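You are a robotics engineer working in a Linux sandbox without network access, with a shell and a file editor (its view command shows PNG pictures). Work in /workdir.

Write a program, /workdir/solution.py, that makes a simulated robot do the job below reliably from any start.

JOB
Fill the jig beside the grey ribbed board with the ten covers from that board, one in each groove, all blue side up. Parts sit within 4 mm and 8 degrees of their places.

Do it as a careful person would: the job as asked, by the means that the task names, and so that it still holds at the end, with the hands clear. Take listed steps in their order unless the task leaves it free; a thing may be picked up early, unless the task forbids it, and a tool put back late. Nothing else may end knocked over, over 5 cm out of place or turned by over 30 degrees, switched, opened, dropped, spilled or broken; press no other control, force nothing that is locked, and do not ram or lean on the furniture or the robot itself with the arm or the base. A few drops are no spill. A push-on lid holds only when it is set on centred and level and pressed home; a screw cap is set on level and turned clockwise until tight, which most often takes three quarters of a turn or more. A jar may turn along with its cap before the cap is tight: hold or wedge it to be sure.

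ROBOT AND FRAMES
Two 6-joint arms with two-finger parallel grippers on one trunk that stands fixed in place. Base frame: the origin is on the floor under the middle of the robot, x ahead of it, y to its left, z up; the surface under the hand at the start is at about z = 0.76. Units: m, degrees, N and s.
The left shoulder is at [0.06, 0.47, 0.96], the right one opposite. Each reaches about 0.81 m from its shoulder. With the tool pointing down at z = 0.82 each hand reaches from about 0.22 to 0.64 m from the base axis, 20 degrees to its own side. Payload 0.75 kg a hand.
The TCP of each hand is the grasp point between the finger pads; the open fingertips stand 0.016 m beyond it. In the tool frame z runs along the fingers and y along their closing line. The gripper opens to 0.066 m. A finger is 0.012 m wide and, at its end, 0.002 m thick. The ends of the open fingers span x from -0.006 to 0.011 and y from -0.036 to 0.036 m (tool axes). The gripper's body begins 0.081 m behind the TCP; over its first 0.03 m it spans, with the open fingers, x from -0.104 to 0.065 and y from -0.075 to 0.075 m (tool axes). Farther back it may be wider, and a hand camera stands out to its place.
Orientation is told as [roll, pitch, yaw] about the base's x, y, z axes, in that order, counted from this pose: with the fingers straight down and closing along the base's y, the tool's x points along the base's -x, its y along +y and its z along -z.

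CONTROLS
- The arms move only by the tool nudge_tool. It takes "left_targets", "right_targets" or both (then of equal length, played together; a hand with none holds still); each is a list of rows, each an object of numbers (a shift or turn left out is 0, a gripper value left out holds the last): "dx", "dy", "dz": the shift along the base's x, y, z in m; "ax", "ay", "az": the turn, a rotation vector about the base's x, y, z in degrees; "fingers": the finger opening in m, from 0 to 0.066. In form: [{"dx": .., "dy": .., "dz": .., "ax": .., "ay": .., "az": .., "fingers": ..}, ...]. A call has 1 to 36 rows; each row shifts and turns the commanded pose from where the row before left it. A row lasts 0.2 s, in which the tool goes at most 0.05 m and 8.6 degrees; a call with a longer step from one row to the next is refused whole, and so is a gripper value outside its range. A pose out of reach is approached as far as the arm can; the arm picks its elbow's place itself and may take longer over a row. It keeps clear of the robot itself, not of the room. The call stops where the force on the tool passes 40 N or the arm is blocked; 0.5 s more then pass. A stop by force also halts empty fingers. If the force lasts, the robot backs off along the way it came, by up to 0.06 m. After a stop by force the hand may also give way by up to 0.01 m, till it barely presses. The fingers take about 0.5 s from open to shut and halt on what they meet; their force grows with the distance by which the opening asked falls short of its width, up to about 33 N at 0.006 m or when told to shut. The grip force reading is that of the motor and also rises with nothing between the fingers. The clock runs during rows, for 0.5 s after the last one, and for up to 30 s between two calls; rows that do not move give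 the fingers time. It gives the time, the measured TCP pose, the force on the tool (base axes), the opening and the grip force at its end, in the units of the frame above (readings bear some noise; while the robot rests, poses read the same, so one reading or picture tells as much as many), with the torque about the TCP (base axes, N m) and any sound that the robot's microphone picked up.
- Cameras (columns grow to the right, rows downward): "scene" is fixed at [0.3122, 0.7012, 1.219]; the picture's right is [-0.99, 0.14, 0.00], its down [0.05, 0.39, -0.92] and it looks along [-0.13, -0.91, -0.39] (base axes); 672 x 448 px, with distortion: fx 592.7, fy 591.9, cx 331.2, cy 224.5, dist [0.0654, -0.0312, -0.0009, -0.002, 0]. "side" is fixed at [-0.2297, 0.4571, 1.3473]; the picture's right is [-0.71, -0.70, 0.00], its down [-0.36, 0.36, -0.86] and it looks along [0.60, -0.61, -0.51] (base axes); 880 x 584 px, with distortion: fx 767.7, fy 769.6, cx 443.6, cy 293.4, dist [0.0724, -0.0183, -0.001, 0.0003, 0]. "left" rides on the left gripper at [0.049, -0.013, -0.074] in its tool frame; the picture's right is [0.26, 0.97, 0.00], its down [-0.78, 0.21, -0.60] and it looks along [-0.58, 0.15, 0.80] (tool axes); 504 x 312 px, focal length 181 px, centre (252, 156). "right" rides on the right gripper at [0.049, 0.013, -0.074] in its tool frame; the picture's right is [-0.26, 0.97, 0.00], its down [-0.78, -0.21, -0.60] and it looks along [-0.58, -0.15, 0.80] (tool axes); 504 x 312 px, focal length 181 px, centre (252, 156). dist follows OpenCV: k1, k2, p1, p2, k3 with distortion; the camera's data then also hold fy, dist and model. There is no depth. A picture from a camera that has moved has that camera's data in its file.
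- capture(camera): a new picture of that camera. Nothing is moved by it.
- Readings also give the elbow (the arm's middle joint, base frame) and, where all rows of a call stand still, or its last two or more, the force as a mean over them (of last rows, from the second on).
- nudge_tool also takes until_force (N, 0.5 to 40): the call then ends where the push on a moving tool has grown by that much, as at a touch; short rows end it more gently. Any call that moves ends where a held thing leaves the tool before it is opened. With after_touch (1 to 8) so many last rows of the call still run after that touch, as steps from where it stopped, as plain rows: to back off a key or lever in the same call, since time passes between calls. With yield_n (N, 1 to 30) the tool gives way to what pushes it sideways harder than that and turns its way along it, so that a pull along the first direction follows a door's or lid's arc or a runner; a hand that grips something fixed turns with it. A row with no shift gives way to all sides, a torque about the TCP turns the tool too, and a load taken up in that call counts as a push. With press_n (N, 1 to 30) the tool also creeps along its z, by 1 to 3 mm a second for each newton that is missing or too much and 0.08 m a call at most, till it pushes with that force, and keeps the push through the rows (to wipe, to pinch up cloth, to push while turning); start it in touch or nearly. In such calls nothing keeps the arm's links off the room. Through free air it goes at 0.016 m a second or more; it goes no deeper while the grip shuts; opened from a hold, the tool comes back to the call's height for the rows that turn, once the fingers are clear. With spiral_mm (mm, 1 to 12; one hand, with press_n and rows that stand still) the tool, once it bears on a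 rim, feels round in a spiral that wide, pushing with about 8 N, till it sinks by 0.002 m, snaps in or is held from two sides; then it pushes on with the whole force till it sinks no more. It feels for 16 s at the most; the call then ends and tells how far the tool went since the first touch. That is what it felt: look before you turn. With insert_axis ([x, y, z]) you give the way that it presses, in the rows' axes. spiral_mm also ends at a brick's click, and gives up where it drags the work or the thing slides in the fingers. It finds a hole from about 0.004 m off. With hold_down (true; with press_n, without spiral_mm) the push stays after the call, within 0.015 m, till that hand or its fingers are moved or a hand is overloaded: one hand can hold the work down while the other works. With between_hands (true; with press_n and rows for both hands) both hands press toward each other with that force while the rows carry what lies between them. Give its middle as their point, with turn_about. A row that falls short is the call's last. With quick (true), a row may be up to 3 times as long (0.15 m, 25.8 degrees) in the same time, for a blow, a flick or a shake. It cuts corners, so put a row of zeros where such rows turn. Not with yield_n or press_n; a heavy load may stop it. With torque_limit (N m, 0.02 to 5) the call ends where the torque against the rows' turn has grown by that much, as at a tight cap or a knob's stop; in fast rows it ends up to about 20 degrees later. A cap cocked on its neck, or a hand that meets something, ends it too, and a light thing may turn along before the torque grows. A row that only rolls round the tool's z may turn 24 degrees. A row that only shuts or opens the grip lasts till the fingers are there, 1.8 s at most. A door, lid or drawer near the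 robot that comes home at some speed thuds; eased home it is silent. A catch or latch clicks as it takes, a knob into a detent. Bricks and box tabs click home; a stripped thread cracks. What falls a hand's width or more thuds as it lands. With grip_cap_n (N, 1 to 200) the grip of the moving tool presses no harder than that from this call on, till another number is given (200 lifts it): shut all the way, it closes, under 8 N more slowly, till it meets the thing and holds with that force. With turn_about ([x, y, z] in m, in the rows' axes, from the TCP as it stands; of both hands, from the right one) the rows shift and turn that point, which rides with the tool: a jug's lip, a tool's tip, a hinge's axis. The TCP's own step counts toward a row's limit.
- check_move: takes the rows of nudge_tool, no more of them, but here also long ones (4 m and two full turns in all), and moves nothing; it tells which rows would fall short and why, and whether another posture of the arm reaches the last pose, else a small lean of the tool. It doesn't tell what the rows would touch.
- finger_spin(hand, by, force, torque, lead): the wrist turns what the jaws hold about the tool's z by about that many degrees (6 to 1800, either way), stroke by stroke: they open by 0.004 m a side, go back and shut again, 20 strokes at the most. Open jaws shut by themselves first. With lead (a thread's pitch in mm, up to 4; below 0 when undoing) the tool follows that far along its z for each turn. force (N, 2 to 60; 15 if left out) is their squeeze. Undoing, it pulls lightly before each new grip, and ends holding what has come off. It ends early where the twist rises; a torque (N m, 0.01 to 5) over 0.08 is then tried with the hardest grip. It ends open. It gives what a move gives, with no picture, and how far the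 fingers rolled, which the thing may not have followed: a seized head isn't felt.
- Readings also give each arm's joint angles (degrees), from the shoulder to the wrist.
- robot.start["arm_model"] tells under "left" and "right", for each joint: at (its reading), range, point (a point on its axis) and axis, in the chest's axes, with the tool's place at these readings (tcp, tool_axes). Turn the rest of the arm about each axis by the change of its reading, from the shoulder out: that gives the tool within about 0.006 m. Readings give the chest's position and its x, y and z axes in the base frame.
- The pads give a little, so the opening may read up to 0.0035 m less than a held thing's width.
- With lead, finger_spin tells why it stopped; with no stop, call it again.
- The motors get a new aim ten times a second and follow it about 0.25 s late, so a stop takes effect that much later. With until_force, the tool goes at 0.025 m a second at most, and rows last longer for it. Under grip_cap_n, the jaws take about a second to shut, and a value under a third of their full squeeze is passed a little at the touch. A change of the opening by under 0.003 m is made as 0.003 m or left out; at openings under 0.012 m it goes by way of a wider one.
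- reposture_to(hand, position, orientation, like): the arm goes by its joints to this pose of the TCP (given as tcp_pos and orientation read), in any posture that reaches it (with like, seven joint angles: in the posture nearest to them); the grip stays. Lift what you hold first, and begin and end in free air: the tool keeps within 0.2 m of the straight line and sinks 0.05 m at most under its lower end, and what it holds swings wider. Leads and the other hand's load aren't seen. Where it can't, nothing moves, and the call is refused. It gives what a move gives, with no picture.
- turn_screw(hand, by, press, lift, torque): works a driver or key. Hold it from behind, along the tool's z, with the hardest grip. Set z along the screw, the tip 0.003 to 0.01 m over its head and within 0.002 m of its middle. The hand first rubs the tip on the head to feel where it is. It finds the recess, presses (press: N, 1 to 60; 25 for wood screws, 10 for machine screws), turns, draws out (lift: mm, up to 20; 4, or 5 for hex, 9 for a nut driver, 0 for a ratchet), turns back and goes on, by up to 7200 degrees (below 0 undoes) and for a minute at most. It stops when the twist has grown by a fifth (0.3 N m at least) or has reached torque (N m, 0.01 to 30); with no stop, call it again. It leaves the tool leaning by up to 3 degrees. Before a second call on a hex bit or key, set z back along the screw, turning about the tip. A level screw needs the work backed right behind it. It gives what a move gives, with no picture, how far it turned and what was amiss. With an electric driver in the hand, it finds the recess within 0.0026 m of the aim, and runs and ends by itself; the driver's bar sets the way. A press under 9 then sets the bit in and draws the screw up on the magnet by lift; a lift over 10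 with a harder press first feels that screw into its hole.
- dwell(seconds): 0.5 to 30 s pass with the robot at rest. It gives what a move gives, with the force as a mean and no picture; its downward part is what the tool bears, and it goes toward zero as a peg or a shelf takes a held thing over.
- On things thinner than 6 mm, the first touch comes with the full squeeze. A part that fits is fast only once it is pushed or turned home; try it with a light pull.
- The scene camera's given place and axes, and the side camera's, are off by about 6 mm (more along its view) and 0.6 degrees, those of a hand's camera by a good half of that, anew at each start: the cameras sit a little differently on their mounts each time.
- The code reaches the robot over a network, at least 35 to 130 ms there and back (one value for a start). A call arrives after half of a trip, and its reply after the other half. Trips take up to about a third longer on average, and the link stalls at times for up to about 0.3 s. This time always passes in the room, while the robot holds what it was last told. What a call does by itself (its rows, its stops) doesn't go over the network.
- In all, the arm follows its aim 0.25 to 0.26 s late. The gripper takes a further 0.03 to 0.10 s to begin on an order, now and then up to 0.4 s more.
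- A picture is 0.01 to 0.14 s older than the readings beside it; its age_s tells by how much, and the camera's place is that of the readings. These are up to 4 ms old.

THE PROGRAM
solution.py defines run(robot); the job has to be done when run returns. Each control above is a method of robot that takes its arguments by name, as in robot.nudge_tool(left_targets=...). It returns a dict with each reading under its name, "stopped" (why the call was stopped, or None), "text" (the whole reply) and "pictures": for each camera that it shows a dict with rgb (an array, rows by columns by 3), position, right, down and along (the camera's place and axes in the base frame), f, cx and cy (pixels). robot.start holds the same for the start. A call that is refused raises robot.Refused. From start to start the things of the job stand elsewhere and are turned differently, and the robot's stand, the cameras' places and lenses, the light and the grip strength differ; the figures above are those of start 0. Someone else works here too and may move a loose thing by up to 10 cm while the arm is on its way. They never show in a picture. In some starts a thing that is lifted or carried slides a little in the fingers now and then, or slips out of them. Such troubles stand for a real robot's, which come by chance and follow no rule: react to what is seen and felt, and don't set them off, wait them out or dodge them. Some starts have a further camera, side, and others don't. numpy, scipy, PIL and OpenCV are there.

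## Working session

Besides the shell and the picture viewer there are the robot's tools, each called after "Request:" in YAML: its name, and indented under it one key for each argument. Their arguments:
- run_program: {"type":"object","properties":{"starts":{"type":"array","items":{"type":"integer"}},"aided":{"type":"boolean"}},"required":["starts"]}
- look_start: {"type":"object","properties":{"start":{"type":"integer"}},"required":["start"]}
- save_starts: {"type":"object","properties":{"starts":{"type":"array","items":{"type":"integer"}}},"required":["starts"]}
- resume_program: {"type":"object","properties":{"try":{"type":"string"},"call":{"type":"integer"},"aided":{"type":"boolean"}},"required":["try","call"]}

Start 0 reads:
t: 0.0
left_tcp_pos: [0.2786, 0.082, 1.0602]
left_orientation: [0.7, 0.3, 0.0]
left_wrist_force: [-0.7, -1.1, -0.4]
left_wrist_torque: [0.0, -0.02, 0.04]
left_width: 0.066
left_gripper_force: 0.1
left_joint angles: [60.6, 18.1, 0.0, 65.5, 0.0, 97.1, 60.5]
left_elbow: [0.1341, 0.3389, 1.227]
right_tcp_pos: [0.2603, -0.1281, 1.0921]
right_orientation: [-0.6, 0.3, 0.1]
right_wrist_force: [-1.0, -0.1, 0.5]
right_wrist_torque: [0.03, 0.0, 0.05]
right_width: 0.066
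right_gripper_force: 0.0
right_joint angles: [59.7, 8.2, 0.0, 73.5, 0.0, 99.0, 59.5]
right_elbow: [0.1111, -0.382, 1.248]
chest position: [0.0001, -0.0, 0.9602]
chest axes: [[1.0, 0.0, 0.0], [0.0, 1.0, 0.0], [0.0, 0.0, 1.0]]
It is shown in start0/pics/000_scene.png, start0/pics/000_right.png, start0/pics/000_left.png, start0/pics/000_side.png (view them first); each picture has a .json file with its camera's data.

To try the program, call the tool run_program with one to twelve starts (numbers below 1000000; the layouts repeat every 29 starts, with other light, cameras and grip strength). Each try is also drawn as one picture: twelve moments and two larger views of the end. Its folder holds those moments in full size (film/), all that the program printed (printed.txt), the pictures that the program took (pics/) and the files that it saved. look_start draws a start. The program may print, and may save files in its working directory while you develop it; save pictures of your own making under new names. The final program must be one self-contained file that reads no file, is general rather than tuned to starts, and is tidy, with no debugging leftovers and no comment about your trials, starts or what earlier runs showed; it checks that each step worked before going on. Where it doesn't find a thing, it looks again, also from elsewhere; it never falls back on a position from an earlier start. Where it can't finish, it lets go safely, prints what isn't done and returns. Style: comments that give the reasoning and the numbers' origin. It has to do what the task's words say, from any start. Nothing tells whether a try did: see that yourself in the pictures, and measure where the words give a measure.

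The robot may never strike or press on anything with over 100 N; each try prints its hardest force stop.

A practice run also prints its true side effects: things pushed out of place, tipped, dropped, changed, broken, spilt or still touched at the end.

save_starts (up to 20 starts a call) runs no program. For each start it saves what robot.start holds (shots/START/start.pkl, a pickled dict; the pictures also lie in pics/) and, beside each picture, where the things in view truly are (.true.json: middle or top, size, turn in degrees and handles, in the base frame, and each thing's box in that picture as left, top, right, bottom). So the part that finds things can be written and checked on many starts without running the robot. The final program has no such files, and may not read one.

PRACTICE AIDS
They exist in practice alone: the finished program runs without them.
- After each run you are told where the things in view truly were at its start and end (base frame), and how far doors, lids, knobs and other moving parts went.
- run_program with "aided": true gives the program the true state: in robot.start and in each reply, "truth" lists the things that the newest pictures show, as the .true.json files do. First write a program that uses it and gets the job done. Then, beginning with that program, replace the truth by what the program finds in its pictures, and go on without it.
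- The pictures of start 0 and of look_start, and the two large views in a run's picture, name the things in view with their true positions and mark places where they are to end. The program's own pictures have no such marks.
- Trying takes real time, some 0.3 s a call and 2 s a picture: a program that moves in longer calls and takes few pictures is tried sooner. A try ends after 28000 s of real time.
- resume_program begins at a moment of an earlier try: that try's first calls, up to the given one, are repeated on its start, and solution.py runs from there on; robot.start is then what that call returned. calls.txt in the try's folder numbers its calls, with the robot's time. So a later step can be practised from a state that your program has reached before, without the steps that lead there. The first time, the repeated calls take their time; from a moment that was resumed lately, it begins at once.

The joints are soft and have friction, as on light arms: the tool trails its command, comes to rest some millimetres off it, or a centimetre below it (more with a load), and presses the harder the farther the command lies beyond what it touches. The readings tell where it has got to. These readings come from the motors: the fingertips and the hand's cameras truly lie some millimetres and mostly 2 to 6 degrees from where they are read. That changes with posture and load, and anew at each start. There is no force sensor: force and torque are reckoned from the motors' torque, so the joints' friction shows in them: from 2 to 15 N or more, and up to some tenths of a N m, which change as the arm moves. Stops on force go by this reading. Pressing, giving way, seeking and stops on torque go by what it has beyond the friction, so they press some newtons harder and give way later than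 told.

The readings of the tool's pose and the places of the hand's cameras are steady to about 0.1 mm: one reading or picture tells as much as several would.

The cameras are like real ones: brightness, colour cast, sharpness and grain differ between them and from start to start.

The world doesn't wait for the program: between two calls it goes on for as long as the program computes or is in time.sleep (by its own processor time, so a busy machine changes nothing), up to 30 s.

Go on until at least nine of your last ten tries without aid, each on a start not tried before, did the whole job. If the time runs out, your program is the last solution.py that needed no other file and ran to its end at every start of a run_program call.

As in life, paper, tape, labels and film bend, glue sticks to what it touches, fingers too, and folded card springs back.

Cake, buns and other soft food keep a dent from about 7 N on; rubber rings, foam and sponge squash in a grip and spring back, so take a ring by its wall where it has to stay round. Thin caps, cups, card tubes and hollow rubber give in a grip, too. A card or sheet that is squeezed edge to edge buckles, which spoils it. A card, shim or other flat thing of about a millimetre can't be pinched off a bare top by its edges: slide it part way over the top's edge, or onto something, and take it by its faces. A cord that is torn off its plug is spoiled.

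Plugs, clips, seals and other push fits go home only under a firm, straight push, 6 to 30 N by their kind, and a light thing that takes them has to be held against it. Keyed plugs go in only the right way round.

```bash
cd /workdir; ls -laR . | head -50; cat start0/pics/*.json; nproc; free -g; python3 -V
```

```text
.:
total 16
drwxr-xr-x  4 agent agent 4096 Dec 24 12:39 .
drwxr-xr-x 22 root  root  4096 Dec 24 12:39 ..
drwxr-xr-x  2 agent agent 4096 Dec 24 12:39 pics
drwxr-xr-x  3 agent agent 4096 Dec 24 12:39 start0

./pics:
total 8
drwxr-xr-x 2 agent agent 4096 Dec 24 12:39 .
drwxr-xr-x 4 agent agent 4096 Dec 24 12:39 ..

./start0:
total 12
drwxr-xr-x 3 agent agent 4096 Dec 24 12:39 .
drwxr-xr-x 4 agent agent 4096 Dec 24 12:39 ..
drwxr-xr-x 2 agent agent 4096 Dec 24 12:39 pics

./start0/pics:
total 1640
drwxr-xr-x 2 agent agent   4096 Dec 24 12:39 .
drwxr-xr-x 3 agent agent   4096 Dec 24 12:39 ..
-rw-r--r-- 1 agent agent    198 Jan  1  1970 000_left.json
-rw-r--r-- 1 agent agent 245235 Jan  1  1970 000_left.png
-rw-r--r-- 1 agent agent    199 Jan  1  1970 000_right.json
-rw-r--r-- 1 agent agent 249499 Jan  1  1970 000_right.png
-rw-r--r-- 1 agent agent    273 Jan  1  1970 000_scene.json
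-rw-r--r-- 1 agent agent 389230 Jan  1  1970 000_scene.png
-rw-r--r-- 1 agent agent    277 Jan  1  1970 000_side.json
-rw-r--r-- 1 agent agent 762185 Jan  1  1970 000_side.png
{"position": [0.2302, 0.0685, 1.1336], "right": [-0.2551, 0.9668, 0.0123], "down": [0.7798, 0.1982, 0.5937], "along": [0.5716, 0.1611, -0.8045], "f": 180.8, "cx": 252.0, "cy": 156.0, "age_s": 0.024}{"position": [0.2115, -0.1143, 1.1668], "right": [0.2545, 0.967, -0.0129], "down": [0.7795, -0.1972, 0.5945], "along": [0.5724, -0.1614, -0.804], "f": 180.8, "cx": 252.0, "cy": 156.0, "age_s": 0.035}{"position": [0.3122, 0.7012, 1.219], "right": [-0.9903, 0.1388, 0.0], "down": [0.0544, 0.3882, -0.92], "along": [-0.1276, -0.9111, -0.392], "f": 592.7, "cx": 331.2, "cy": 224.5, "fy": 591.9, "dist": [0.0654, -0.0312, -0.0009, -0.002, 0], "model": "radial", "age_s": 0.036}{"position": [-0.2297, 0.4571, 1.3473], "right": [-0.7134, -0.7008, 0.0], "down": [-0.3585, 0.365, -0.8592], "along": [0.6021, -0.6129, -0.5116], "f": 767.7, "cx": 443.6, "cy": 293.4, "fy": 769.6, "dist": [0.0724, -0.0183, -0.001, 0.0003, 0], "model": "radial", "age_s": 0.025}2
               total        used        free      shared  buff/cache   available
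Mem:               3           0           3           0           0           3
Swap:              0           0           0
Python 3.13.15
```

View /workdir/start0/pics/000_scene.png

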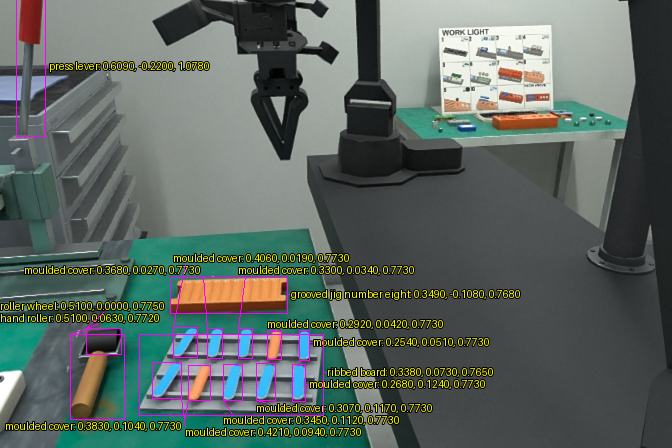

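View /workdir/start0/pics/000_side.png

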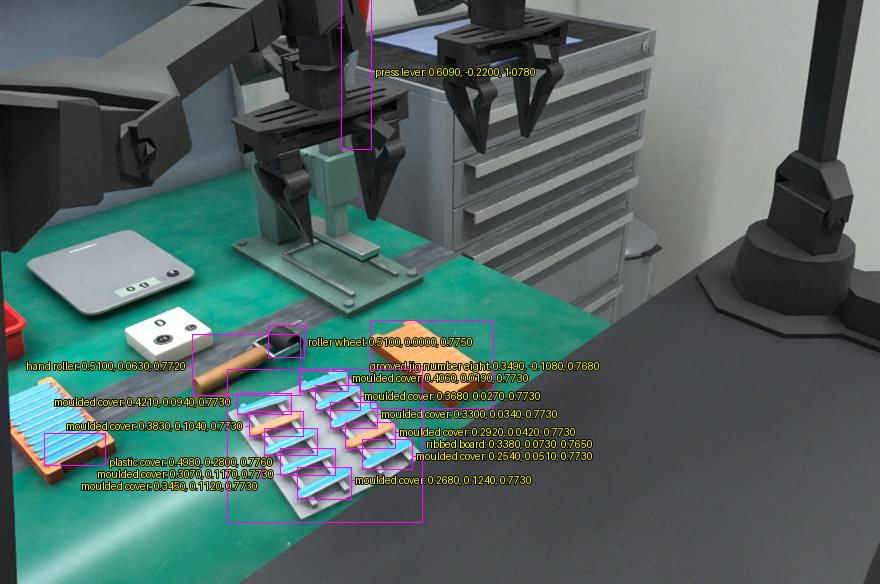

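View /workdir/start0/pics/000_left.png

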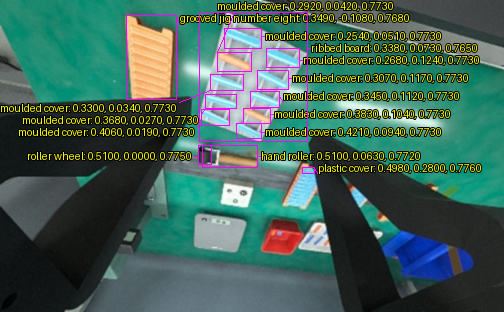

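View /workdir/start0/pics/000_right.png

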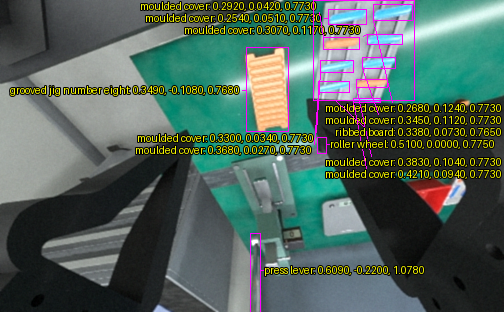

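Request:
save_starts:
  starts: [0,1,2,3,4,5,6,7,8,9,10,11,12,13,14,15,16,17,18,19]

```text
shots/0: start.pkl, pics/000_scene.true.json, pics/000_right.true.json, pics/000_left.true.json, pics/000_side.true.json
shots/1: start.pkl, pics/000_scene.true.json, pics/000_right.true.json, pics/000_left.true.json, pics/000_side.true.json
shots/2: start.pkl, pics/000_scene.true.json, pics/000_right.true.json, pics/000_left.true.json, pics/000_side.true.json
shots/3: start.pkl, pics/000_scene.true.json, pics/000_right.true.json, pics/000_left.true.json, pics/000_side.true.json
shots/4: start.pkl, pics/000_scene.true.json, pics/000_right.true.json, pics/000_left.true.json, pics/000_side.true.json
shots/5: start.pkl, pics/000_scene.true.json, pics/000_right.true.json, pics/000_left.true.json, pics/000_side.true.json
shots/6: start.pkl, pics/000_scene.true.json, pics/000_right.true.json, pics/000_left.true.json, pics/000_side.true.json
shots/7: start.pkl, pics/000_scene.true.json, pics/000_right.true.json, pics/000_left.true.json, pics/000_side.true.json
shots/8: start.pkl, pics/000_scene.true.json, pics/000_right.true.json, pics/000_left.true.json, pics/000_side.true.json
shots/9: start.pkl, pics/000_scene.true.json, pics/000_right.true.json, pics/000_left.true.json, pics/000_side.true.json
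shots/10: start.pkl, pics/000_scene.true.json, pics/000_right.true.json, pics/000_left.true.json, pics/000_side.true.json
shots/11: start.pkl, pics/000_scene.true.json, pics/000_right.true.json, pics/000_left.true.json, pics/000_side.true.json
shots/12: start.pkl, pics/000_scene.true.json, pics/000_right.true.json, pics/000_left.true.json, pics/000_side.true.json
shots/13: start.pkl, pics/000_scene.true.json, pics/000_right.true.json, pics/000_left.true.json, pics/000_side.true.json
shots/14: start.pkl, pics/000_scene.true.json, pics/000_right.true.json, pics/000_left.true.json, pics/000_side.true.json
shots/15: start.pkl, pics/000_scene.true.json, pics/000_right.true.json, pics/000_left.true.json, pics/000_side.true.json
shots/16: start.pkl, pics/000_scene.true.json, pics/000_right.true.json, pics/000_left.true.json, pics/000_side.true.json
shots/17: start.pkl, pics/000_scene.true.json, pics/000_right.true.json, pics/000_left.true.json, pics/000_side.true.json
shots/18: start.pkl, pics/000_scene.true.json, pics/000_right.true.json, pics/000_left.true.json, pics/000_side.true.json
shots/19: start.pkl, pics/000_scene.true.json, pics/000_right.true.json, pics/000_left.true.json, pics/000_side.true.json
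```

Request:
look_start:
  start: 1

```text
t: 0.0
left_tcp_pos: [0.3501, 0.0538, 1.024]
left_orientation: [0.7, 0.5, -0.1]
left_wrist_force: [0.7, 0.0, 0.8]
left_wrist_torque: [0.01, 0.03, -0.02]
left_width: 0.0659
left_gripper_force: 0.0
left_joint angles: [55.1, 33.1, 0.0, 48.3, 0.0, 99.5, 55.0]
left_elbow: [0.182, 0.295, 1.1792]
right_tcp_pos: [0.3552, -0.2208, 1.0348]
right_orientation: [-0.3, 0.5, 0.1]
right_wrist_force: [0.1, -0.6, 0.3]
right_wrist_torque: [-0.02, 0.02, -0.03]
right_width: 0.0659
right_gripper_force: 0.1
right_joint angles: [40.2, 5.7, 0.0, 87.8, 0.1, 87.1, 40.0]
right_elbow: [0.1277, -0.4129, 1.2531]
chest position: [0.0002, 0.0001, 0.96]
chest axes: [[1.0, -0.0002, 0.0], [0.0002, 1.0, 0.0], [0.0, 0.0, 1.0]]
pictures: runs/002_start1/pics/000_scene.png, runs/002_start1/pics/000_right.png, runs/002_start1/pics/000_left.png, runs/002_start1/pics/000_side.png
```

Request:
save_starts:
  starts: [20,21,22,23,24,25,26,27,28,29,30,31,32,33,34,35,36,37,38,39]

```text
shots/20: start.pkl, pics/000_scene.true.json, pics/000_right.true.json, pics/000_left.true.json, pics/000_side.true.json
shots/21: start.pkl, pics/000_scene.true.json, pics/000_right.true.json, pics/000_left.true.json, pics/000_side.true.json
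shots/22: start.pkl, pics/000_scene.true.json, pics/000_right.true.json, pics/000_left.true.json, pics/000_side.true.json
shots/23: start.pkl, pics/000_scene.true.json, pics/000_right.true.json, pics/000_left.true.json, pics/000_side.true.json
shots/24: start.pkl, pics/000_scene.true.json, pics/000_right.true.json, pics/000_left.true.json, pics/000_side.true.json
shots/25: start.pkl, pics/000_scene.true.json, pics/000_right.true.json, pics/000_left.true.json, pics/000_side.true.json
shots/26: start.pkl, pics/000_scene.true.json, pics/000_right.true.json, pics/000_left.true.json, pics/000_side.true.json
shots/27: start.pkl, pics/000_scene.true.json, pics/000_right.true.json, pics/000_left.true.json, pics/000_side.true.json
shots/28: start.pkl, pics/000_scene.true.json, pics/000_right.true.json, pics/000_left.true.json, pics/000_side.true.json
shots/29: start.pkl, pics/000_scene.true.json, pics/000_right.true.json, pics/000_left.true.json, pics/000_side.true.json
shots/30: start.pkl, pics/000_scene.true.json, pics/000_right.true.json, pics/000_left.true.json, pics/000_side.true.json
shots/31: start.pkl, pics/000_scene.true.json, pics/000_right.true.json, pics/000_left.true.json, pics/000_side.true.json
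shots/32: start.pkl, pics/000_scene.true.json, pics/000_right.true.json, pics/000_left.true.json, pics/000_side.true.json
shots/33: start.pkl, pics/000_scene.true.json, pics/000_right.true.json, pics/000_left.true.json, pics/000_side.true.json
shots/34: start.pkl, pics/000_scene.true.json, pics/000_right.true.json, pics/000_left.true.json, pics/000_side.true.json
shots/35: start.pkl, pics/000_scene.true.json, pics/000_right.true.json, pics/000_left.true.json, pics/000_side.true.json
shots/36: start.pkl, pics/000_scene.true.json, pics/000_right.true.json, pics/000_left.true.json, pics/000_side.true.json
shots/37: start.pkl, pics/000_scene.true.json, pics/000_right.true.json, pics/000_left.true.json, pics/000_side.true.json
shots/38: start.pkl, pics/000_scene.true.json, pics/000_right.true.json, pics/000_left.true.json, pics/000_side.true.json
shots/39: start.pkl, pics/000_scene.true.json, pics/000_right.true.json, pics/000_left.true.json, pics/000_side.true.json
```

```bash
cd /workdir; ls shots/0 shots/0/pics; cat shots/0/pics/000_side.true.json; echo; python3 -c "
import pickle
d=pickle.load(open('shots/0/start.pkl','rb'))
for k,v in d.items():
    if k=='pictures':
        for c,p in v.items(): print(c,{a:(b if a!='rgb' else b.shape) for a,b in p.items()})
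    else: print(k,':',v)
"; pip list 2>/dev/null
```

```text
shots/0:
pics
start.pkl

shots/0/pics:
000_left.json
000_left.png
000_left.true.json
000_right.json
000_right.png
000_right.true.json
000_scene.json
000_scene.png
000_scene.true.json
000_side.json
000_side.png
000_side.true.json
{"time_s": 0.0, "things": [{"name": "grooved jig number eight", "centre": [0.349, -0.108, 0.768], "size": [0.072, 0.168, 0.016], "yaw": 84.0, "tilt": 0, "foot_top_z": [0.76, 0.776], "box": [370, 320, 493, 408]}, {"name": "moulded cover", "centre": [0.268, 0.124, 0.773], "size": [0.062, 0.013, 0.005], "yaw": -97.0, "tilt": 0, "foot_top_z": [0.771, 0.776], "box": [297, 467, 351, 499]}, {"name": "moulded cover", "centre": [0.254, 0.051, 0.773], "size": [0.062, 0.013, 0.005], "yaw": -96.0, "tilt": 0, "foot_top_z": [0.771, 0.776], "box": [362, 439, 412, 469]}, {"name": "moulded cover", "centre": [0.307, 0.117, 0.773], "size": [0.062, 0.013, 0.005], "yaw": -103.0, "tilt": 0, "foot_top_z": [0.771, 0.776], "box": [280, 448, 335, 475]}, {"name": "moulded cover", "centre": [0.292, 0.042, 0.773], "size": [0.062, 0.013, 0.005], "yaw": -100.0, "tilt": 180, "foot_top_z": [0.771, 0.776], "box": [345, 422, 395, 448]}, {"name": "moulded cover", "centre": [0.345, 0.112, 0.773], "size": [0.062, 0.013, 0.005], "yaw": -99.0, "tilt": 0, "foot_top_z": [0.771, 0.776], "box": [264, 428, 317, 455]}, {"name": "moulded cover", "centre": [0.33, 0.034, 0.773], "size": [0.062, 0.013, 0.005], "yaw": -96.0, "tilt": 0, "foot_top_z": [0.771, 0.776], "box": [330, 402, 377, 428]}, {"name": "moulded cover", "centre": [0.383, 0.104, 0.773], "size": [0.062, 0.013, 0.005], "yaw": -102.0, "tilt": 180, "foot_top_z": [0.771, 0.776], "box": [249, 411, 303, 436]}, {"name": "moulded cover", "centre": [0.368, 0.027, 0.773], "size":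 [0.062, 0.013, 0.005], "yaw": -94.0, "tilt": 0, "foot_top_z": [0.771, 0.776], "box": [315, 385, 360, 410]}, {"name": "moulded cover", "centre": [0.421, 0.094, 0.773], "size": [0.062, 0.013, 0.005], "yaw": -107.0, "tilt": 0, "foot_top_z": [0.771, 0.776], "box": [237, 393, 291, 414]}, {"name": "moulded cover", "centre": [0.406, 0.019, 0.773], "size": [0.062, 0.013, 0.005], "yaw": -106.0, "tilt": 0, "foot_top_z": [0.771, 0.776], "box": [299, 371, 348, 391]}, {"name": "ribbed board", "centre": [0.338, 0.073, 0.765], "size": [0.15, 0.2, 0.011], "yaw": -101.0, "tilt": 0, "foot_top_z": [0.76, 0.771], "box": [227, 369, 422, 522]}, {"name": "press lever", "centre": [0.609, -0.22, 1.078], "handles": [[0.585, -0.22, 1.167]], "moves": "turns", "axis": [0.0, -1.0, 0.0], "pivot": [0.65, -0.22, 0.925], "now": -0.0, "shut_open": [0.0, 80.0], "box": [341, -1, 371, 149]}, {"name": "hand roller", "centre": [0.51, 0.063, 0.772], "size": [0.135, 0.046, 0.024], "yaw": -90.0, "tilt": 0, "foot_top_z": [0.76, 0.785], "box": [192, 334, 300, 395]}, {"name": "roller wheel", "centre": [0.51, 0.0, 0.775], "moves": "turns", "axis": [1.0, 0.0, 0.0], "pivot": [0.51, 0.0, 0.775], "now": 0.4, "shut_open": [0.0, 360.0], "box": [268, 325, 304, 357]}, {"name": "plastic cover", "centre": [0.498, 0.28, 0.776], "size": [0.062, 0.013, 0.005], "yaw": -90.0, "tilt": 0, "foot_top_z": [0.773, 0.778], "box": [44, 433, 105, 465]}]}
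stopped : None
text : t: 0.0
left_tcp_pos: [0.2786, 0.082, 1.0602]
left_orientation: [0.7, 0.3, 0.0]
left_wrist_force: [-0.7, -1.1, -0.4]
left_wrist_torque: [0.0, -0.02, 0.04]
left_width: 0.066
left_gripper_force: 0.1
left_joint angles: [60.6, 18.1, 0.0, 65.5, 0.0, 97.1, 60.5]
left_elbow: [0.1341, 0.3389, 1.227]
right_tcp_pos: [0.2603, -0.1281, 1.0921]
right_orientation: [-0.6, 0.3, 0.1]
right_wrist_force: [-1.0, -0.1, 0.5]
right_wrist_torque: [0.03, 0.0, 0.05]
right_width: 0.066
right_gripper_force: 0.0
right_joint angles: [59.7, 8.2, 0.0, 73.5, 0.0, 99.0, 59.5]
right_elbow: [0.1111, -0.382, 1.248]
chest position: [0.0001, -0.0, 0.9602]
chest axes: [[1.0, 0.0, 0.0], [0.0, 1.0, 0.0], [0.0, 0.0, 1.0]]
t : 0.0
left_tcp_pos : [0.2786, 0.082, 1.0602]
left_orientation : [0.7, 0.3, 0.0]
left_wrist_force : [-0.7, -1.1, -0.4]
left_wrist_torque : [0.0, -0.02, 0.04]
left_width : 0.066
left_gripper_force : 0.1
left_joint angles : [60.6, 18.1, 0.0, 65.5, 0.0, 97.1, 60.5]
left_elbow : [0.1341, 0.3389, 1.227]
right_tcp_pos : [0.2603, -0.1281, 1.0921]
right_orientation : [-0.6, 0.3, 0.1]
right_wrist_force : [-1.0, -0.1, 0.5]
right_wrist_torque : [0.03, 0.0, 0.05]
right_width : 0.066
right_gripper_force : 0.0
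right_joint angles : [59.7, 8.2, 0.0, 73.5, 0.0, 99.0, 59.5]
right_elbow : [0.1111, -0.382, 1.248]
chest position : [0.0001, -0.0, 0.9602]
chest axes : [[1.0, 0.0, 0.0], [0.0, 1.0, 0.0], [0.0, 0.0, 1.0]]
scene {'position': array([0.3122, 0.7012, 1.219 ]), 'right': array([-0.9903,  0.1388,  0.    ]), 'down': array([ 0.0544,  0.3882, -0.92  ]), 'along': array([-0.1276, -0.9111, -0.392 ]), 'f': 592.7, 'cx': 331.2, 'cy': 224.5, 'fy': 591.9, 'dist': array([ 0.0654, -0.0312, -0.0009, -0.002 ,  0.    ]), 'model': 'radial', 'age_s': 0.036, 'rgb': (448, 672, 3)}
right {'position': array([ 0.2115, -0.1143,  1.1668]), 'right': array([ 0.2545,  0.967 , -0.0129]), 'down': array([ 0.7795, -0.1972,  0.5945]), 'along': array([ 0.5724, -0.1614, -0.804 ]), 'f': 180.8, 'cx': 252.0, 'cy': 156.0, 'age_s': 0.035, 'rgb': (312, 504, 3)}
left {'position': array([0.2302, 0.0685, 1.1336]), 'right': array([-0.2551,  0.9668,  0.0123]), 'down': array([0.7798, 0.1982, 0.5937]), 'along': array([ 0.5716,  0.1611, -0.8045]), 'f': 180.8, 'cx': 252.0, 'cy': 156.0, 'age_s': 0.024, 'rgb': (312, 504, 3)}
side {'position': array([-0.2297,  0.4571,  1.3473]), 'right': array([-0.7134, -0.7008,  0.    ]), 'down': array([-0.3585,  0.365 , -0.8592]), 'along': array([ 0.6021, -0.6129, -0.5116]), 'f': 767.7, 'cx': 443.6, 'cy': 293.4, 'fy': 769.6, 'dist': array([ 0.0724, -0.0183, -0.001 ,  0.0003,  0.    ]), 'model': 'radial', 'age_s': 0.025, 'rgb': (584, 880, 3)}
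arm_model : {'left': {'at': [60.59, 18.13, 0.0, 65.54, 0.01, 97.1, 60.52], 'range': [[-175.0, 175.0], [-104.0, 70.0], [0.0, 0.0], [2.0, 178.0], [-175.0, 175.0], [-105.0, 126.0], [-175.0, 175.0]], 'point': [[0.06, 0.47, -0.0481], [0.06, 0.47, 0.0], [0.06, 0.47, 0.0], [0.1336, 0.3394, 0.2666], [0.2312, 0.1662, 0.2886], [0.28, 0.0796, 0.2996], [0.2793, 0.0809, 0.1949]], 'axis': [[0.0, 0.0, -1.0], [0.8711, 0.491, 0.0], [0.0, 0.0, 0.0], [0.8711, 0.491, 0.0], [-0.488, 0.8658, -0.1102], [0.8712, 0.491, -0.0001], [0.0068, -0.0118, 0.9999]], 'slides': [False, False, False, False, False, False, False], 'tcp': [0.2788, 0.082, 0.0999], 'tool_axes': [[-1.0, 0.0005, 0.006], [0.0006, 0.9999, 0.0118], [-0.006, 0.0118, -0.9999]]}, 'right': {'at': [59.67, 8.24, 0.0, 73.45, -0.02, 99.03, 59.52], 'range': [[-175.0, 175.0], [-104.0, 70.0], [0.0, 0.0], [2.0, 178.0], [-175.0, 175.0], [-105.0, 126.0], [-175.0, 175.0]], 'point': [[0.06, -0.47, -0.048], [0.06, -0.47, 0.0], [0.06, -0.47, 0.0], [0.1115, -0.382, 0.2884], [0.2114, -0.2112, 0.3173], [0.2614, -0.1258, 0.3317], [0.2607, -0.127, 0.227]], 'axis': [[0.0, 0.0, 1.0], [-0.8631, 0.505, 0.0], [0.0, 0.0, 0.0], [-0.8631, 0.505, 0.0], [0.4997, 0.854, 0.1445], [-0.8631, 0.5051, -0.0003], [-0.006, -0.011, -0.9999]], 'slides': [False, False, False, False, False, False, False], 'tcp': [0.2602, -0.128, 0.132], 'tool_axes': [[-1.0, -0.0017, 0.0053], [-0.0018, 0.9999, -0.011], [-0.0052, -0.011, -0.9999]]}}
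```

View /workdir/runs/002_start1/pics/000_side.png

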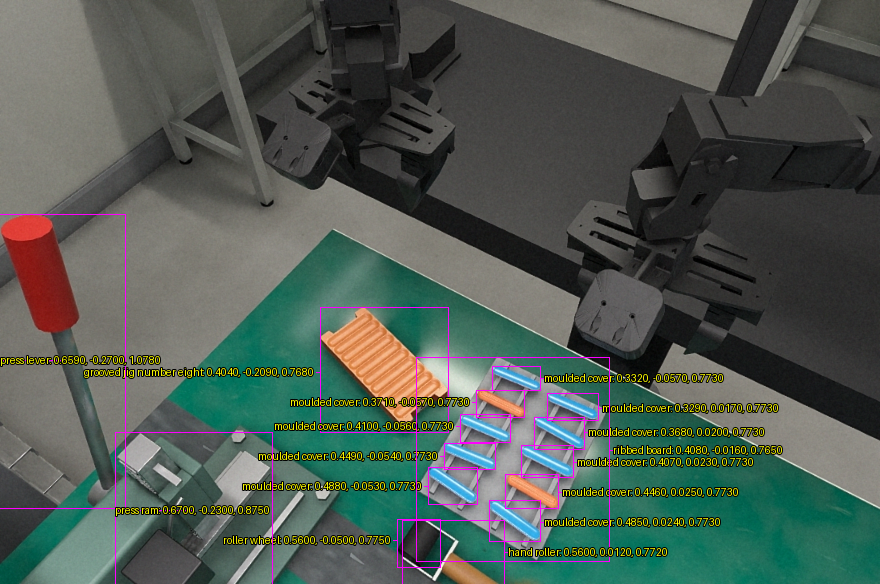

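```bash
cd /workdir; cat > tab.py <<'E'
import json,glob,pickle,numpy as np
for s in range(40):
    T={}
    for f in glob.glob(f'shots/{s}/pics/*.true.json'):
        for t in json.load(open(f))['things']:
            T[(t['name'],tuple(t['centre']))]=t
    d=pickle.load(open(f'shots/{s}/start.pkl','rb'))
    j=[t for t in T.values() if 'jig' in t['name']]
    b=[t for t in T.values() if 'ribbed' in t['name']]
    c=[t for t in T.values() if t['name']=='moulded cover']
    print(s,[(t['name'][-8:],t['centre'][:2],t['yaw']) for t in j],[(t['centre'],t['yaw']) for t in b],len(c),sum(t['tilt']>90 for t in c), d['left_tcp_pos'],d['right_tcp_pos'],list(d['pictures']), np.round(d['pictures']['scene']['position'],2), np.round(d['pictures']['side']['position'],2) if 'side' in d['pictures'] else '')
names={}
for s in range(40):
    for f in glob.glob(f'shots/{s}/pics/*.true.json'):
        for t in json.load(open(f))['things']:
            names.setdefault(t['name'],set()).add(tuple(t.get('size',[])))
for k,v in names.items(): print(k,v)
E
python3 tab.py
```

```text
0 [('er eight', [0.349, -0.108], 84.0)] [([0.338, 0.073, 0.765], -101.0)] 10 2 [0.2786, 0.082, 1.0602] [0.2603, -0.1281, 1.0921] ['scene', 'right', 'left', 'side'] [0.31 0.7  1.22] [-0.23  0.46  1.35]
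1 [('er eight', [0.404, -0.209], 165.0)] [([0.408, -0.016, 0.765], -87.0)] 10 2 [0.3501, 0.0538, 1.024] [0.3552, -0.2208, 1.0348] ['scene', 'right', 'left', 'side'] [0.19 0.6  1.13] [0.73 0.1  1.51]
2 [('er eight', [0.38, -0.122], 61.0)] [([0.329, 0.056, 0.765], -99.0)] 10 2 [0.3423, 0.0914, 1.0244] [0.3108, -0.1703, 1.0925] ['scene', 'right', 'left', 'side'] [ 0.71 -0.63  1.09] [-0.19  0.48  1.35]
3 [('er eight', [0.369, -0.178], 84.0)] [([0.355, 0.095, 0.765], -98.0)] 10 2 [0.3286, 0.132, 0.9992] [0.3284, -0.1333, 1.0602] ['scene', 'right', 'left', 'side'] [-0.27  0.51  1.19] [0.71 0.32 1.47]
4 [('er eight', [0.37, -0.08], -90.0)] [([0.358, 0.059, 0.765], -95.0)] 10 2 [0.2614, 0.1267, 1.0903] [0.3345, -0.1157, 1.0154] ['scene', 'right', 'left', 'side'] [0.4  0.7  1.12] [-0.08 -0.54  1.32]
5 [('er eight', [0.35, -0.16], 110.0)] [([0.356, 0.098, 0.765], -95.0)] 10 2 [0.3951, 0.1369, 0.973] [0.365, -0.2038, 1.0191] ['scene', 'right', 'left', 'side'] [0.66 0.61 1.05] [ 0.93 -0.5   1.69]
6 [('er eight', [0.315, -0.113], -51.0)] [([0.371, 0.079, 0.765], -89.0)] 10 2 [0.3284, 0.1319, 1.0062] [0.3356, -0.1135, 1.0411] ['scene', 'right', 'left', 'side'] [ 0.59 -0.67  1.11] [-0.13  0.4   1.43]
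7 [('er eight', [0.352, -0.125], -14.0)] [([0.344, 0.065, 0.765], -92.0)] 10 2 [0.3884, 0.1528, 0.9733] [0.313, -0.166, 1.0716] ['scene', 'right', 'left', 'side'] [0.3  0.7  1.13] [ 0.41 -0.61  1.39]
8 [('er eight', [0.345, -0.155], 75.0)] [([0.334, 0.026, 0.765], -97.0)] 10 2 [0.3984, 0.1257, 0.9729] [0.3467, -0.2332, 1.0094] ['scene', 'right', 'left', 'side'] [0.64 0.52 1.19] [-0.1  -0.38  1.55]
9 [('er eight', [0.382, -0.2], -176.0)] [([0.363, 0.052, 0.765], -91.0)] 10 2 [0.2834, 0.0606, 1.0575] [0.3743, -0.1857, 0.9945] ['scene', 'right', 'left', 'side'] [-0.17  0.5   1.23] [ 0.65 -0.6   1.35]
10 [('er eight', [0.341, -0.124], -127.0)] [([0.335, 0.082, 0.765], -75.0)] 10 2 [0.3375, 0.1072, 1.0356] [0.3264, -0.1371, 1.0464] ['scene', 'right', 'left', 'side'] [ 0.5  -0.71  1.12] [ 0.65 -0.27  1.53]
11 [('er eight', [0.404, -0.123], -37.0)] [([0.429, 0.104, 0.765], -97.0)] 10 2 [0.2636, 0.1217, 1.0821] [0.3353, -0.1129, 1.021] ['scene', 'right', 'left', 'side'] [0.17 0.71 1.07] [ 0.63 -0.44  1.48]
12 [('er eight', [0.408, -0.017], -99.0)] [([0.383, 0.198, 0.765], -92.0)] 10 2 [0.3911, 0.3681, 1.0526] [0.3524, -0.0268, 0.9712] ['scene', 'right', 'left', 'side'] [0.57 0.83 1.12] [-0.25  0.46  1.4 ]
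13 [('er eight', [0.32, -0.14], -96.0)] [([0.356, 0.108, 0.765], -83.0)] 10 2 [0.32, 0.1523, 1.0403] [0.3329, -0.1198, 1.0176] ['scene', 'right', 'left', 'side'] [ 0.28 -0.74  1.07] [0.7  0.15 1.52]
14 [('er eight', [0.318, -0.134], 106.0)] [([0.341, 0.101, 0.765], -93.0)] 10 2 [0.3876, 0.1572, 0.9735] [0.3247, -0.1409, 1.0352] ['scene', 'right', 'left', 'side'] [ 0.69 -0.53  1.24] [0.72 0.12 1.5 ]
15 [('er eight', [0.482, -0.171], -175.0)] [([0.383, 0.044, 0.765], -87.0)] 10 2 [0.3414, 0.0955, 1.036] [0.3142, -0.1637, 1.0674] ['scene', 'right', 'left', 'side'] [ 0.77 -0.62  1.24] [0.7  0.49 1.32]
16 [('er eight', [0.351, -0.101], -175.0)] [([0.398, 0.112, 0.765], -93.0)] 10 2 [0.3234, 0.1444, 0.9984] [0.342, -0.0886, 0.9732] ['scene', 'right', 'left', 'side'] [ 0.84 -0.92  1.2 ] [ 0.76 -0.23  1.47]
17 [('er eight', [0.315, -0.113], -132.0)] [([0.368, 0.065, 0.765], -90.0)] 10 2 [0.2662, 0.1158, 1.0859] [0.376, -0.1832, 1.0037] ['scene', 'right', 'left', 'side'] [ 0.7  -0.59  1.12] [-0.13 -0.48  1.4 ]
18 [('er eight', [0.448, -0.081], 24.0)] [([0.384, 0.115, 0.765], -90.0)] 10 2 [0.311, 0.1696, 1.0531] [0.3301, -0.1268, 1.0] ['scene', 'right', 'left', 'side'] [0.63 0.64 1.24] [-0.17  0.42  1.42]
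19 [('er eight', [0.414, -0.109], -32.0)] [([0.374, 0.123, 0.765], -87.0)] 10 2 [0.2974, 0.1928, 1.0972] [0.3389, -0.102, 0.9724] ['scene', 'right', 'left', 'side'] [ 0.34 -0.72  1.26] [0.82 0.32 1.4 ]
20 [('er eight', [0.341, -0.199], -76.0)] [([0.342, -0.031, 0.765], -93.0)] 10 2 [0.3534, 0.0258, 0.9966] [0.3717, -0.2765, 1.0263] ['scene', 'right', 'left', 'side'] [0.74 0.41 1.06] [-0.13 -0.51  1.46]
21 [('er eight', [0.364, -0.137], -76.0)] [([0.328, 0.106, 0.765], -94.0)] 10 2 [0.3951, 0.1369, 0.973] [0.391, -0.1486, 0.973] ['scene', 'right', 'left', 'side'] [0.68 0.6  1.14] [ 0.   -0.4   1.58]
22 [('er eight', [0.427, -0.105], 135.0)] [([0.413, 0.091, 0.765], -94.0)] 10 2 [0.2724, 0.1012, 1.0837] [0.3702, -0.195, 1.0175] ['scene', 'right', 'left', 'side'] [0.68 0.63 1.08] [ 0.85 -0.77  1.55]
23 [('er eight', [0.391, -0.173], -14.0)] [([0.344, 0.096, 0.765], -111.0)] 10 2 [0.3354, 0.1135, 1.042] [0.3144, -0.1634, 1.0419] ['scene', 'right', 'left', 'side'] [-0.17  0.6   1.22] [ 0.6  -0.64  1.32]
24 [('er eight', [0.417, -0.123], -83.0)] [([0.34, 0.094, 0.765], -75.0)] 10 2 [0.3279, 0.135, 1.0415] [0.3163, -0.1598, 1.0377] ['scene', 'right', 'left', 'side'] [-0.32  0.44  1.23] [ 0.58 -0.6   1.33]
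25 [('er eight', [0.4, -0.105], -103.0)] [([0.34, 0.099, 0.765], -78.0)] 10 2 [0.3078, 0.1758, 1.0606] [0.3238, -0.1434, 0.9986] ['scene', 'right', 'left', 'side'] [ 0.29 -0.73  1.17] [0.37 0.64 1.38]
26 [('er eight', [0.334, -0.105], -35.0)] [([0.352, 0.091, 0.765], -98.0)] 10 2 [0.3205, 0.1501, 1.048] [0.337, -0.1075, 1.0046] ['scene', 'right', 'left', 'side'] [ 0.47 -0.7   1.12] [-0.19  0.45  1.35]
27 [('er eight', [0.442, -0.091], -81.0)] [([0.371, 0.089, 0.765], -88.0)] 10 2 [0.3282, 0.1341, 1.0098] [0.3923, -0.1425, 0.9725] ['scene', 'right', 'left', 'side'] [0.28 0.74 1.18] [0.98 0.54 1.65]
28 [('er eight', [0.409, -0.12], -147.0)] [([0.385, 0.115, 0.765], -99.0)] 10 2 [0.3249, 0.1415, 1.0281] [0.3258, -0.1381, 1.0257] ['scene', 'right', 'left', 'side'] [ 0.76 -0.59  1.12] [ 0.84 -0.42  1.83]
29 [('er eight', [0.349, -0.108], 84.0)] [([0.338, 0.073, 0.765], -101.0)] 10 2 [0.3276, 0.1346, 0.9977] [0.3288, -0.1318, 1.0449] ['scene', 'right', 'left', 'side'] [0.86 0.4  1.06] [-0.08 -0.46  1.46]
30 [('er eight', [0.404, -0.209], 165.0)] [([0.408, -0.016, 0.765], -87.0)] 10 2 [0.3527, 0.0306, 1.0052] [0.3237, -0.265, 1.0934] ['scene', 'right', 'left', 'side'] [ 0.12 -0.8   1.21] [0.01 0.31 1.49]
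31 [('er eight', [0.38, -0.122], 61.0)] [([0.329, 0.056, 0.765], -99.0)] 10 2 [0.3322, 0.1228, 1.0103] [0.3191, -0.1538, 1.0454] ['scene', 'right', 'left', 'side'] [ 0.78 -0.49  1.24] [-0.1   0.47  1.44]
32 [('er eight', [0.369, -0.178], 84.0)] [([0.355, 0.095, 0.765], -98.0)] 10 2 [0.3316, 0.1239, 1.0096] [0.3127, -0.1663, 1.0914] ['scene', 'right', 'left', 'side'] [ 0.34 -0.79  1.06] [0.57 0.57 1.33]
33 [('er eight', [0.37, -0.08], -90.0)] [([0.358, 0.059, 0.765], -95.0)] 10 2 [0.3726, 0.1903, 1.0189] [0.416, -0.2185, 0.994] ['scene', 'right', 'left', 'side'] [0.68 0.54 1.11] [-0.27  0.61  1.66]
34 [('er eight', [0.35, -0.16], 110.0)] [([0.356, 0.098, 0.765], -95.0)] 10 2 [0.3373, 0.1091, 1.0122] [0.2697, -0.1062, 1.0664] ['scene', 'right', 'left', 'side'] [ 0.31 -0.78  1.08] [ 0.74 -0.23  1.5 ]
35 [('er eight', [0.315, -0.113], -51.0)] [([0.371, 0.079, 0.765], -89.0)] 10 2 [0.3148, 0.1633, 1.0436] [0.3963, -0.1331, 0.9725] ['scene', 'right', 'left', 'side'] [ 0.41 -0.69  1.22] [-0.18  0.32  1.45]
36 [('er eight', [0.352, -0.125], -14.0)] [([0.344, 0.065, 0.765], -92.0)] 10 2 [0.3365, 0.1083, 1.0214] [0.3245, -0.142, 1.0324] ['scene', 'right', 'left', 'side'] [ 0.8  -0.95  1.14] [0.73 0.11 1.48]
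37 [('er eight', [0.345, -0.155], 75.0)] [([0.334, 0.026, 0.765], -97.0)] 10 2 [0.3984, 0.126, 0.973] [0.3637, -0.2062, 1.0125] ['scene', 'right', 'left', 'side'] [ 0.65 -0.65  1.12] [-0.16 -0.44  1.48]
38 [('er eight', [0.382, -0.2], -176.0)] [([0.363, 0.052, 0.765], -91.0)] 10 2 [0.3399, 0.0982, 1.0455] [0.3411, -0.242, 1.1034] ['scene', 'right', 'left', 'side'] [ 0.67 -0.67  1.19] [0.69 0.2  1.5 ]
39 [('er eight', [0.341, -0.124], -127.0)] [([0.335, 0.082, 0.765], -75.0)] 10 2 [0.3281, 0.1327, 1.015] [0.3838, -0.1649, 0.973] ['scene', 'right', 'left', 'side'] [ 0.3  -0.76  1.13] [-0.31 -0.84  1.47]
grooved jig number eight {(0.072, 0.168, 0.016)}
moulded cover {(0.062, 0.013, 0.005)}
ribbed board {(0.15, 0.2, 0.011)}
press lever {()}
hand roller {(0.135, 0.046, 0.024)}
roller wheel {()}
plastic cover {(0.062, 0.013, 0.005)}
press ram {()}
```

```bash
cd /workdir; mkdir -p v; cat > crop.py <<'E'
import json,sys,numpy as np
from PIL import Image
def crop(s,cam,name,pad=10,z=6):
    T=json.load(open(f'shots/{s}/pics/000_{cam}.true.json'))['things']
    t=[t for t in T if name in t['name']]
    if not t: return None
    b=t[0]['box']
    im=Image.open(f'shots/{s}/pics/000_{cam}.png').crop((b[0]-pad,b[1]-pad,b[2]+pad,b[3]+pad))
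    return im.resize((im.width*z,im.height*z),Image.BICUBIC)
if __name__=='__main__':
    L=[]
    for s in range(40):
        for cam in ['scene','side','left','right']:
            T=json.load(open(f'shots/{s}/pics/000_{cam}.true.json'))['things']
            for t in T:
                if 'jig' in t['name']:
                    b=t['box'];L.append(((b[2]-b[0])*(b[3]-b[1]),s,cam))
    L.sort(reverse=True);print(L[:12])
    ims=[crop(s,c,'jig',z=4) for _,s,c in L[:6]]
    W=Image.new('RGB',(1800,1100))
    for i,im in enumerate(ims): W.paste(im,((i%3)*600,(i//3)*550))
    W.save('v/jigs.png')
    crop(1,'side','ribbed',z=5).save('v/board.png')
E
python3 crop.py
```

```text
[(24648, 34, 'side'), (22347, 24, 'side'), (22218, 23, 'side'), (21888, 16, 'side'), (21312, 9, 'side'), (20976, 7, 'side'), (19170, 21, 'side'), (17816, 20, 'side'), (17712, 29, 'side'), (17346, 36, 'side'), (17328, 8, 'side'), (16728, 4, 'side')]
```

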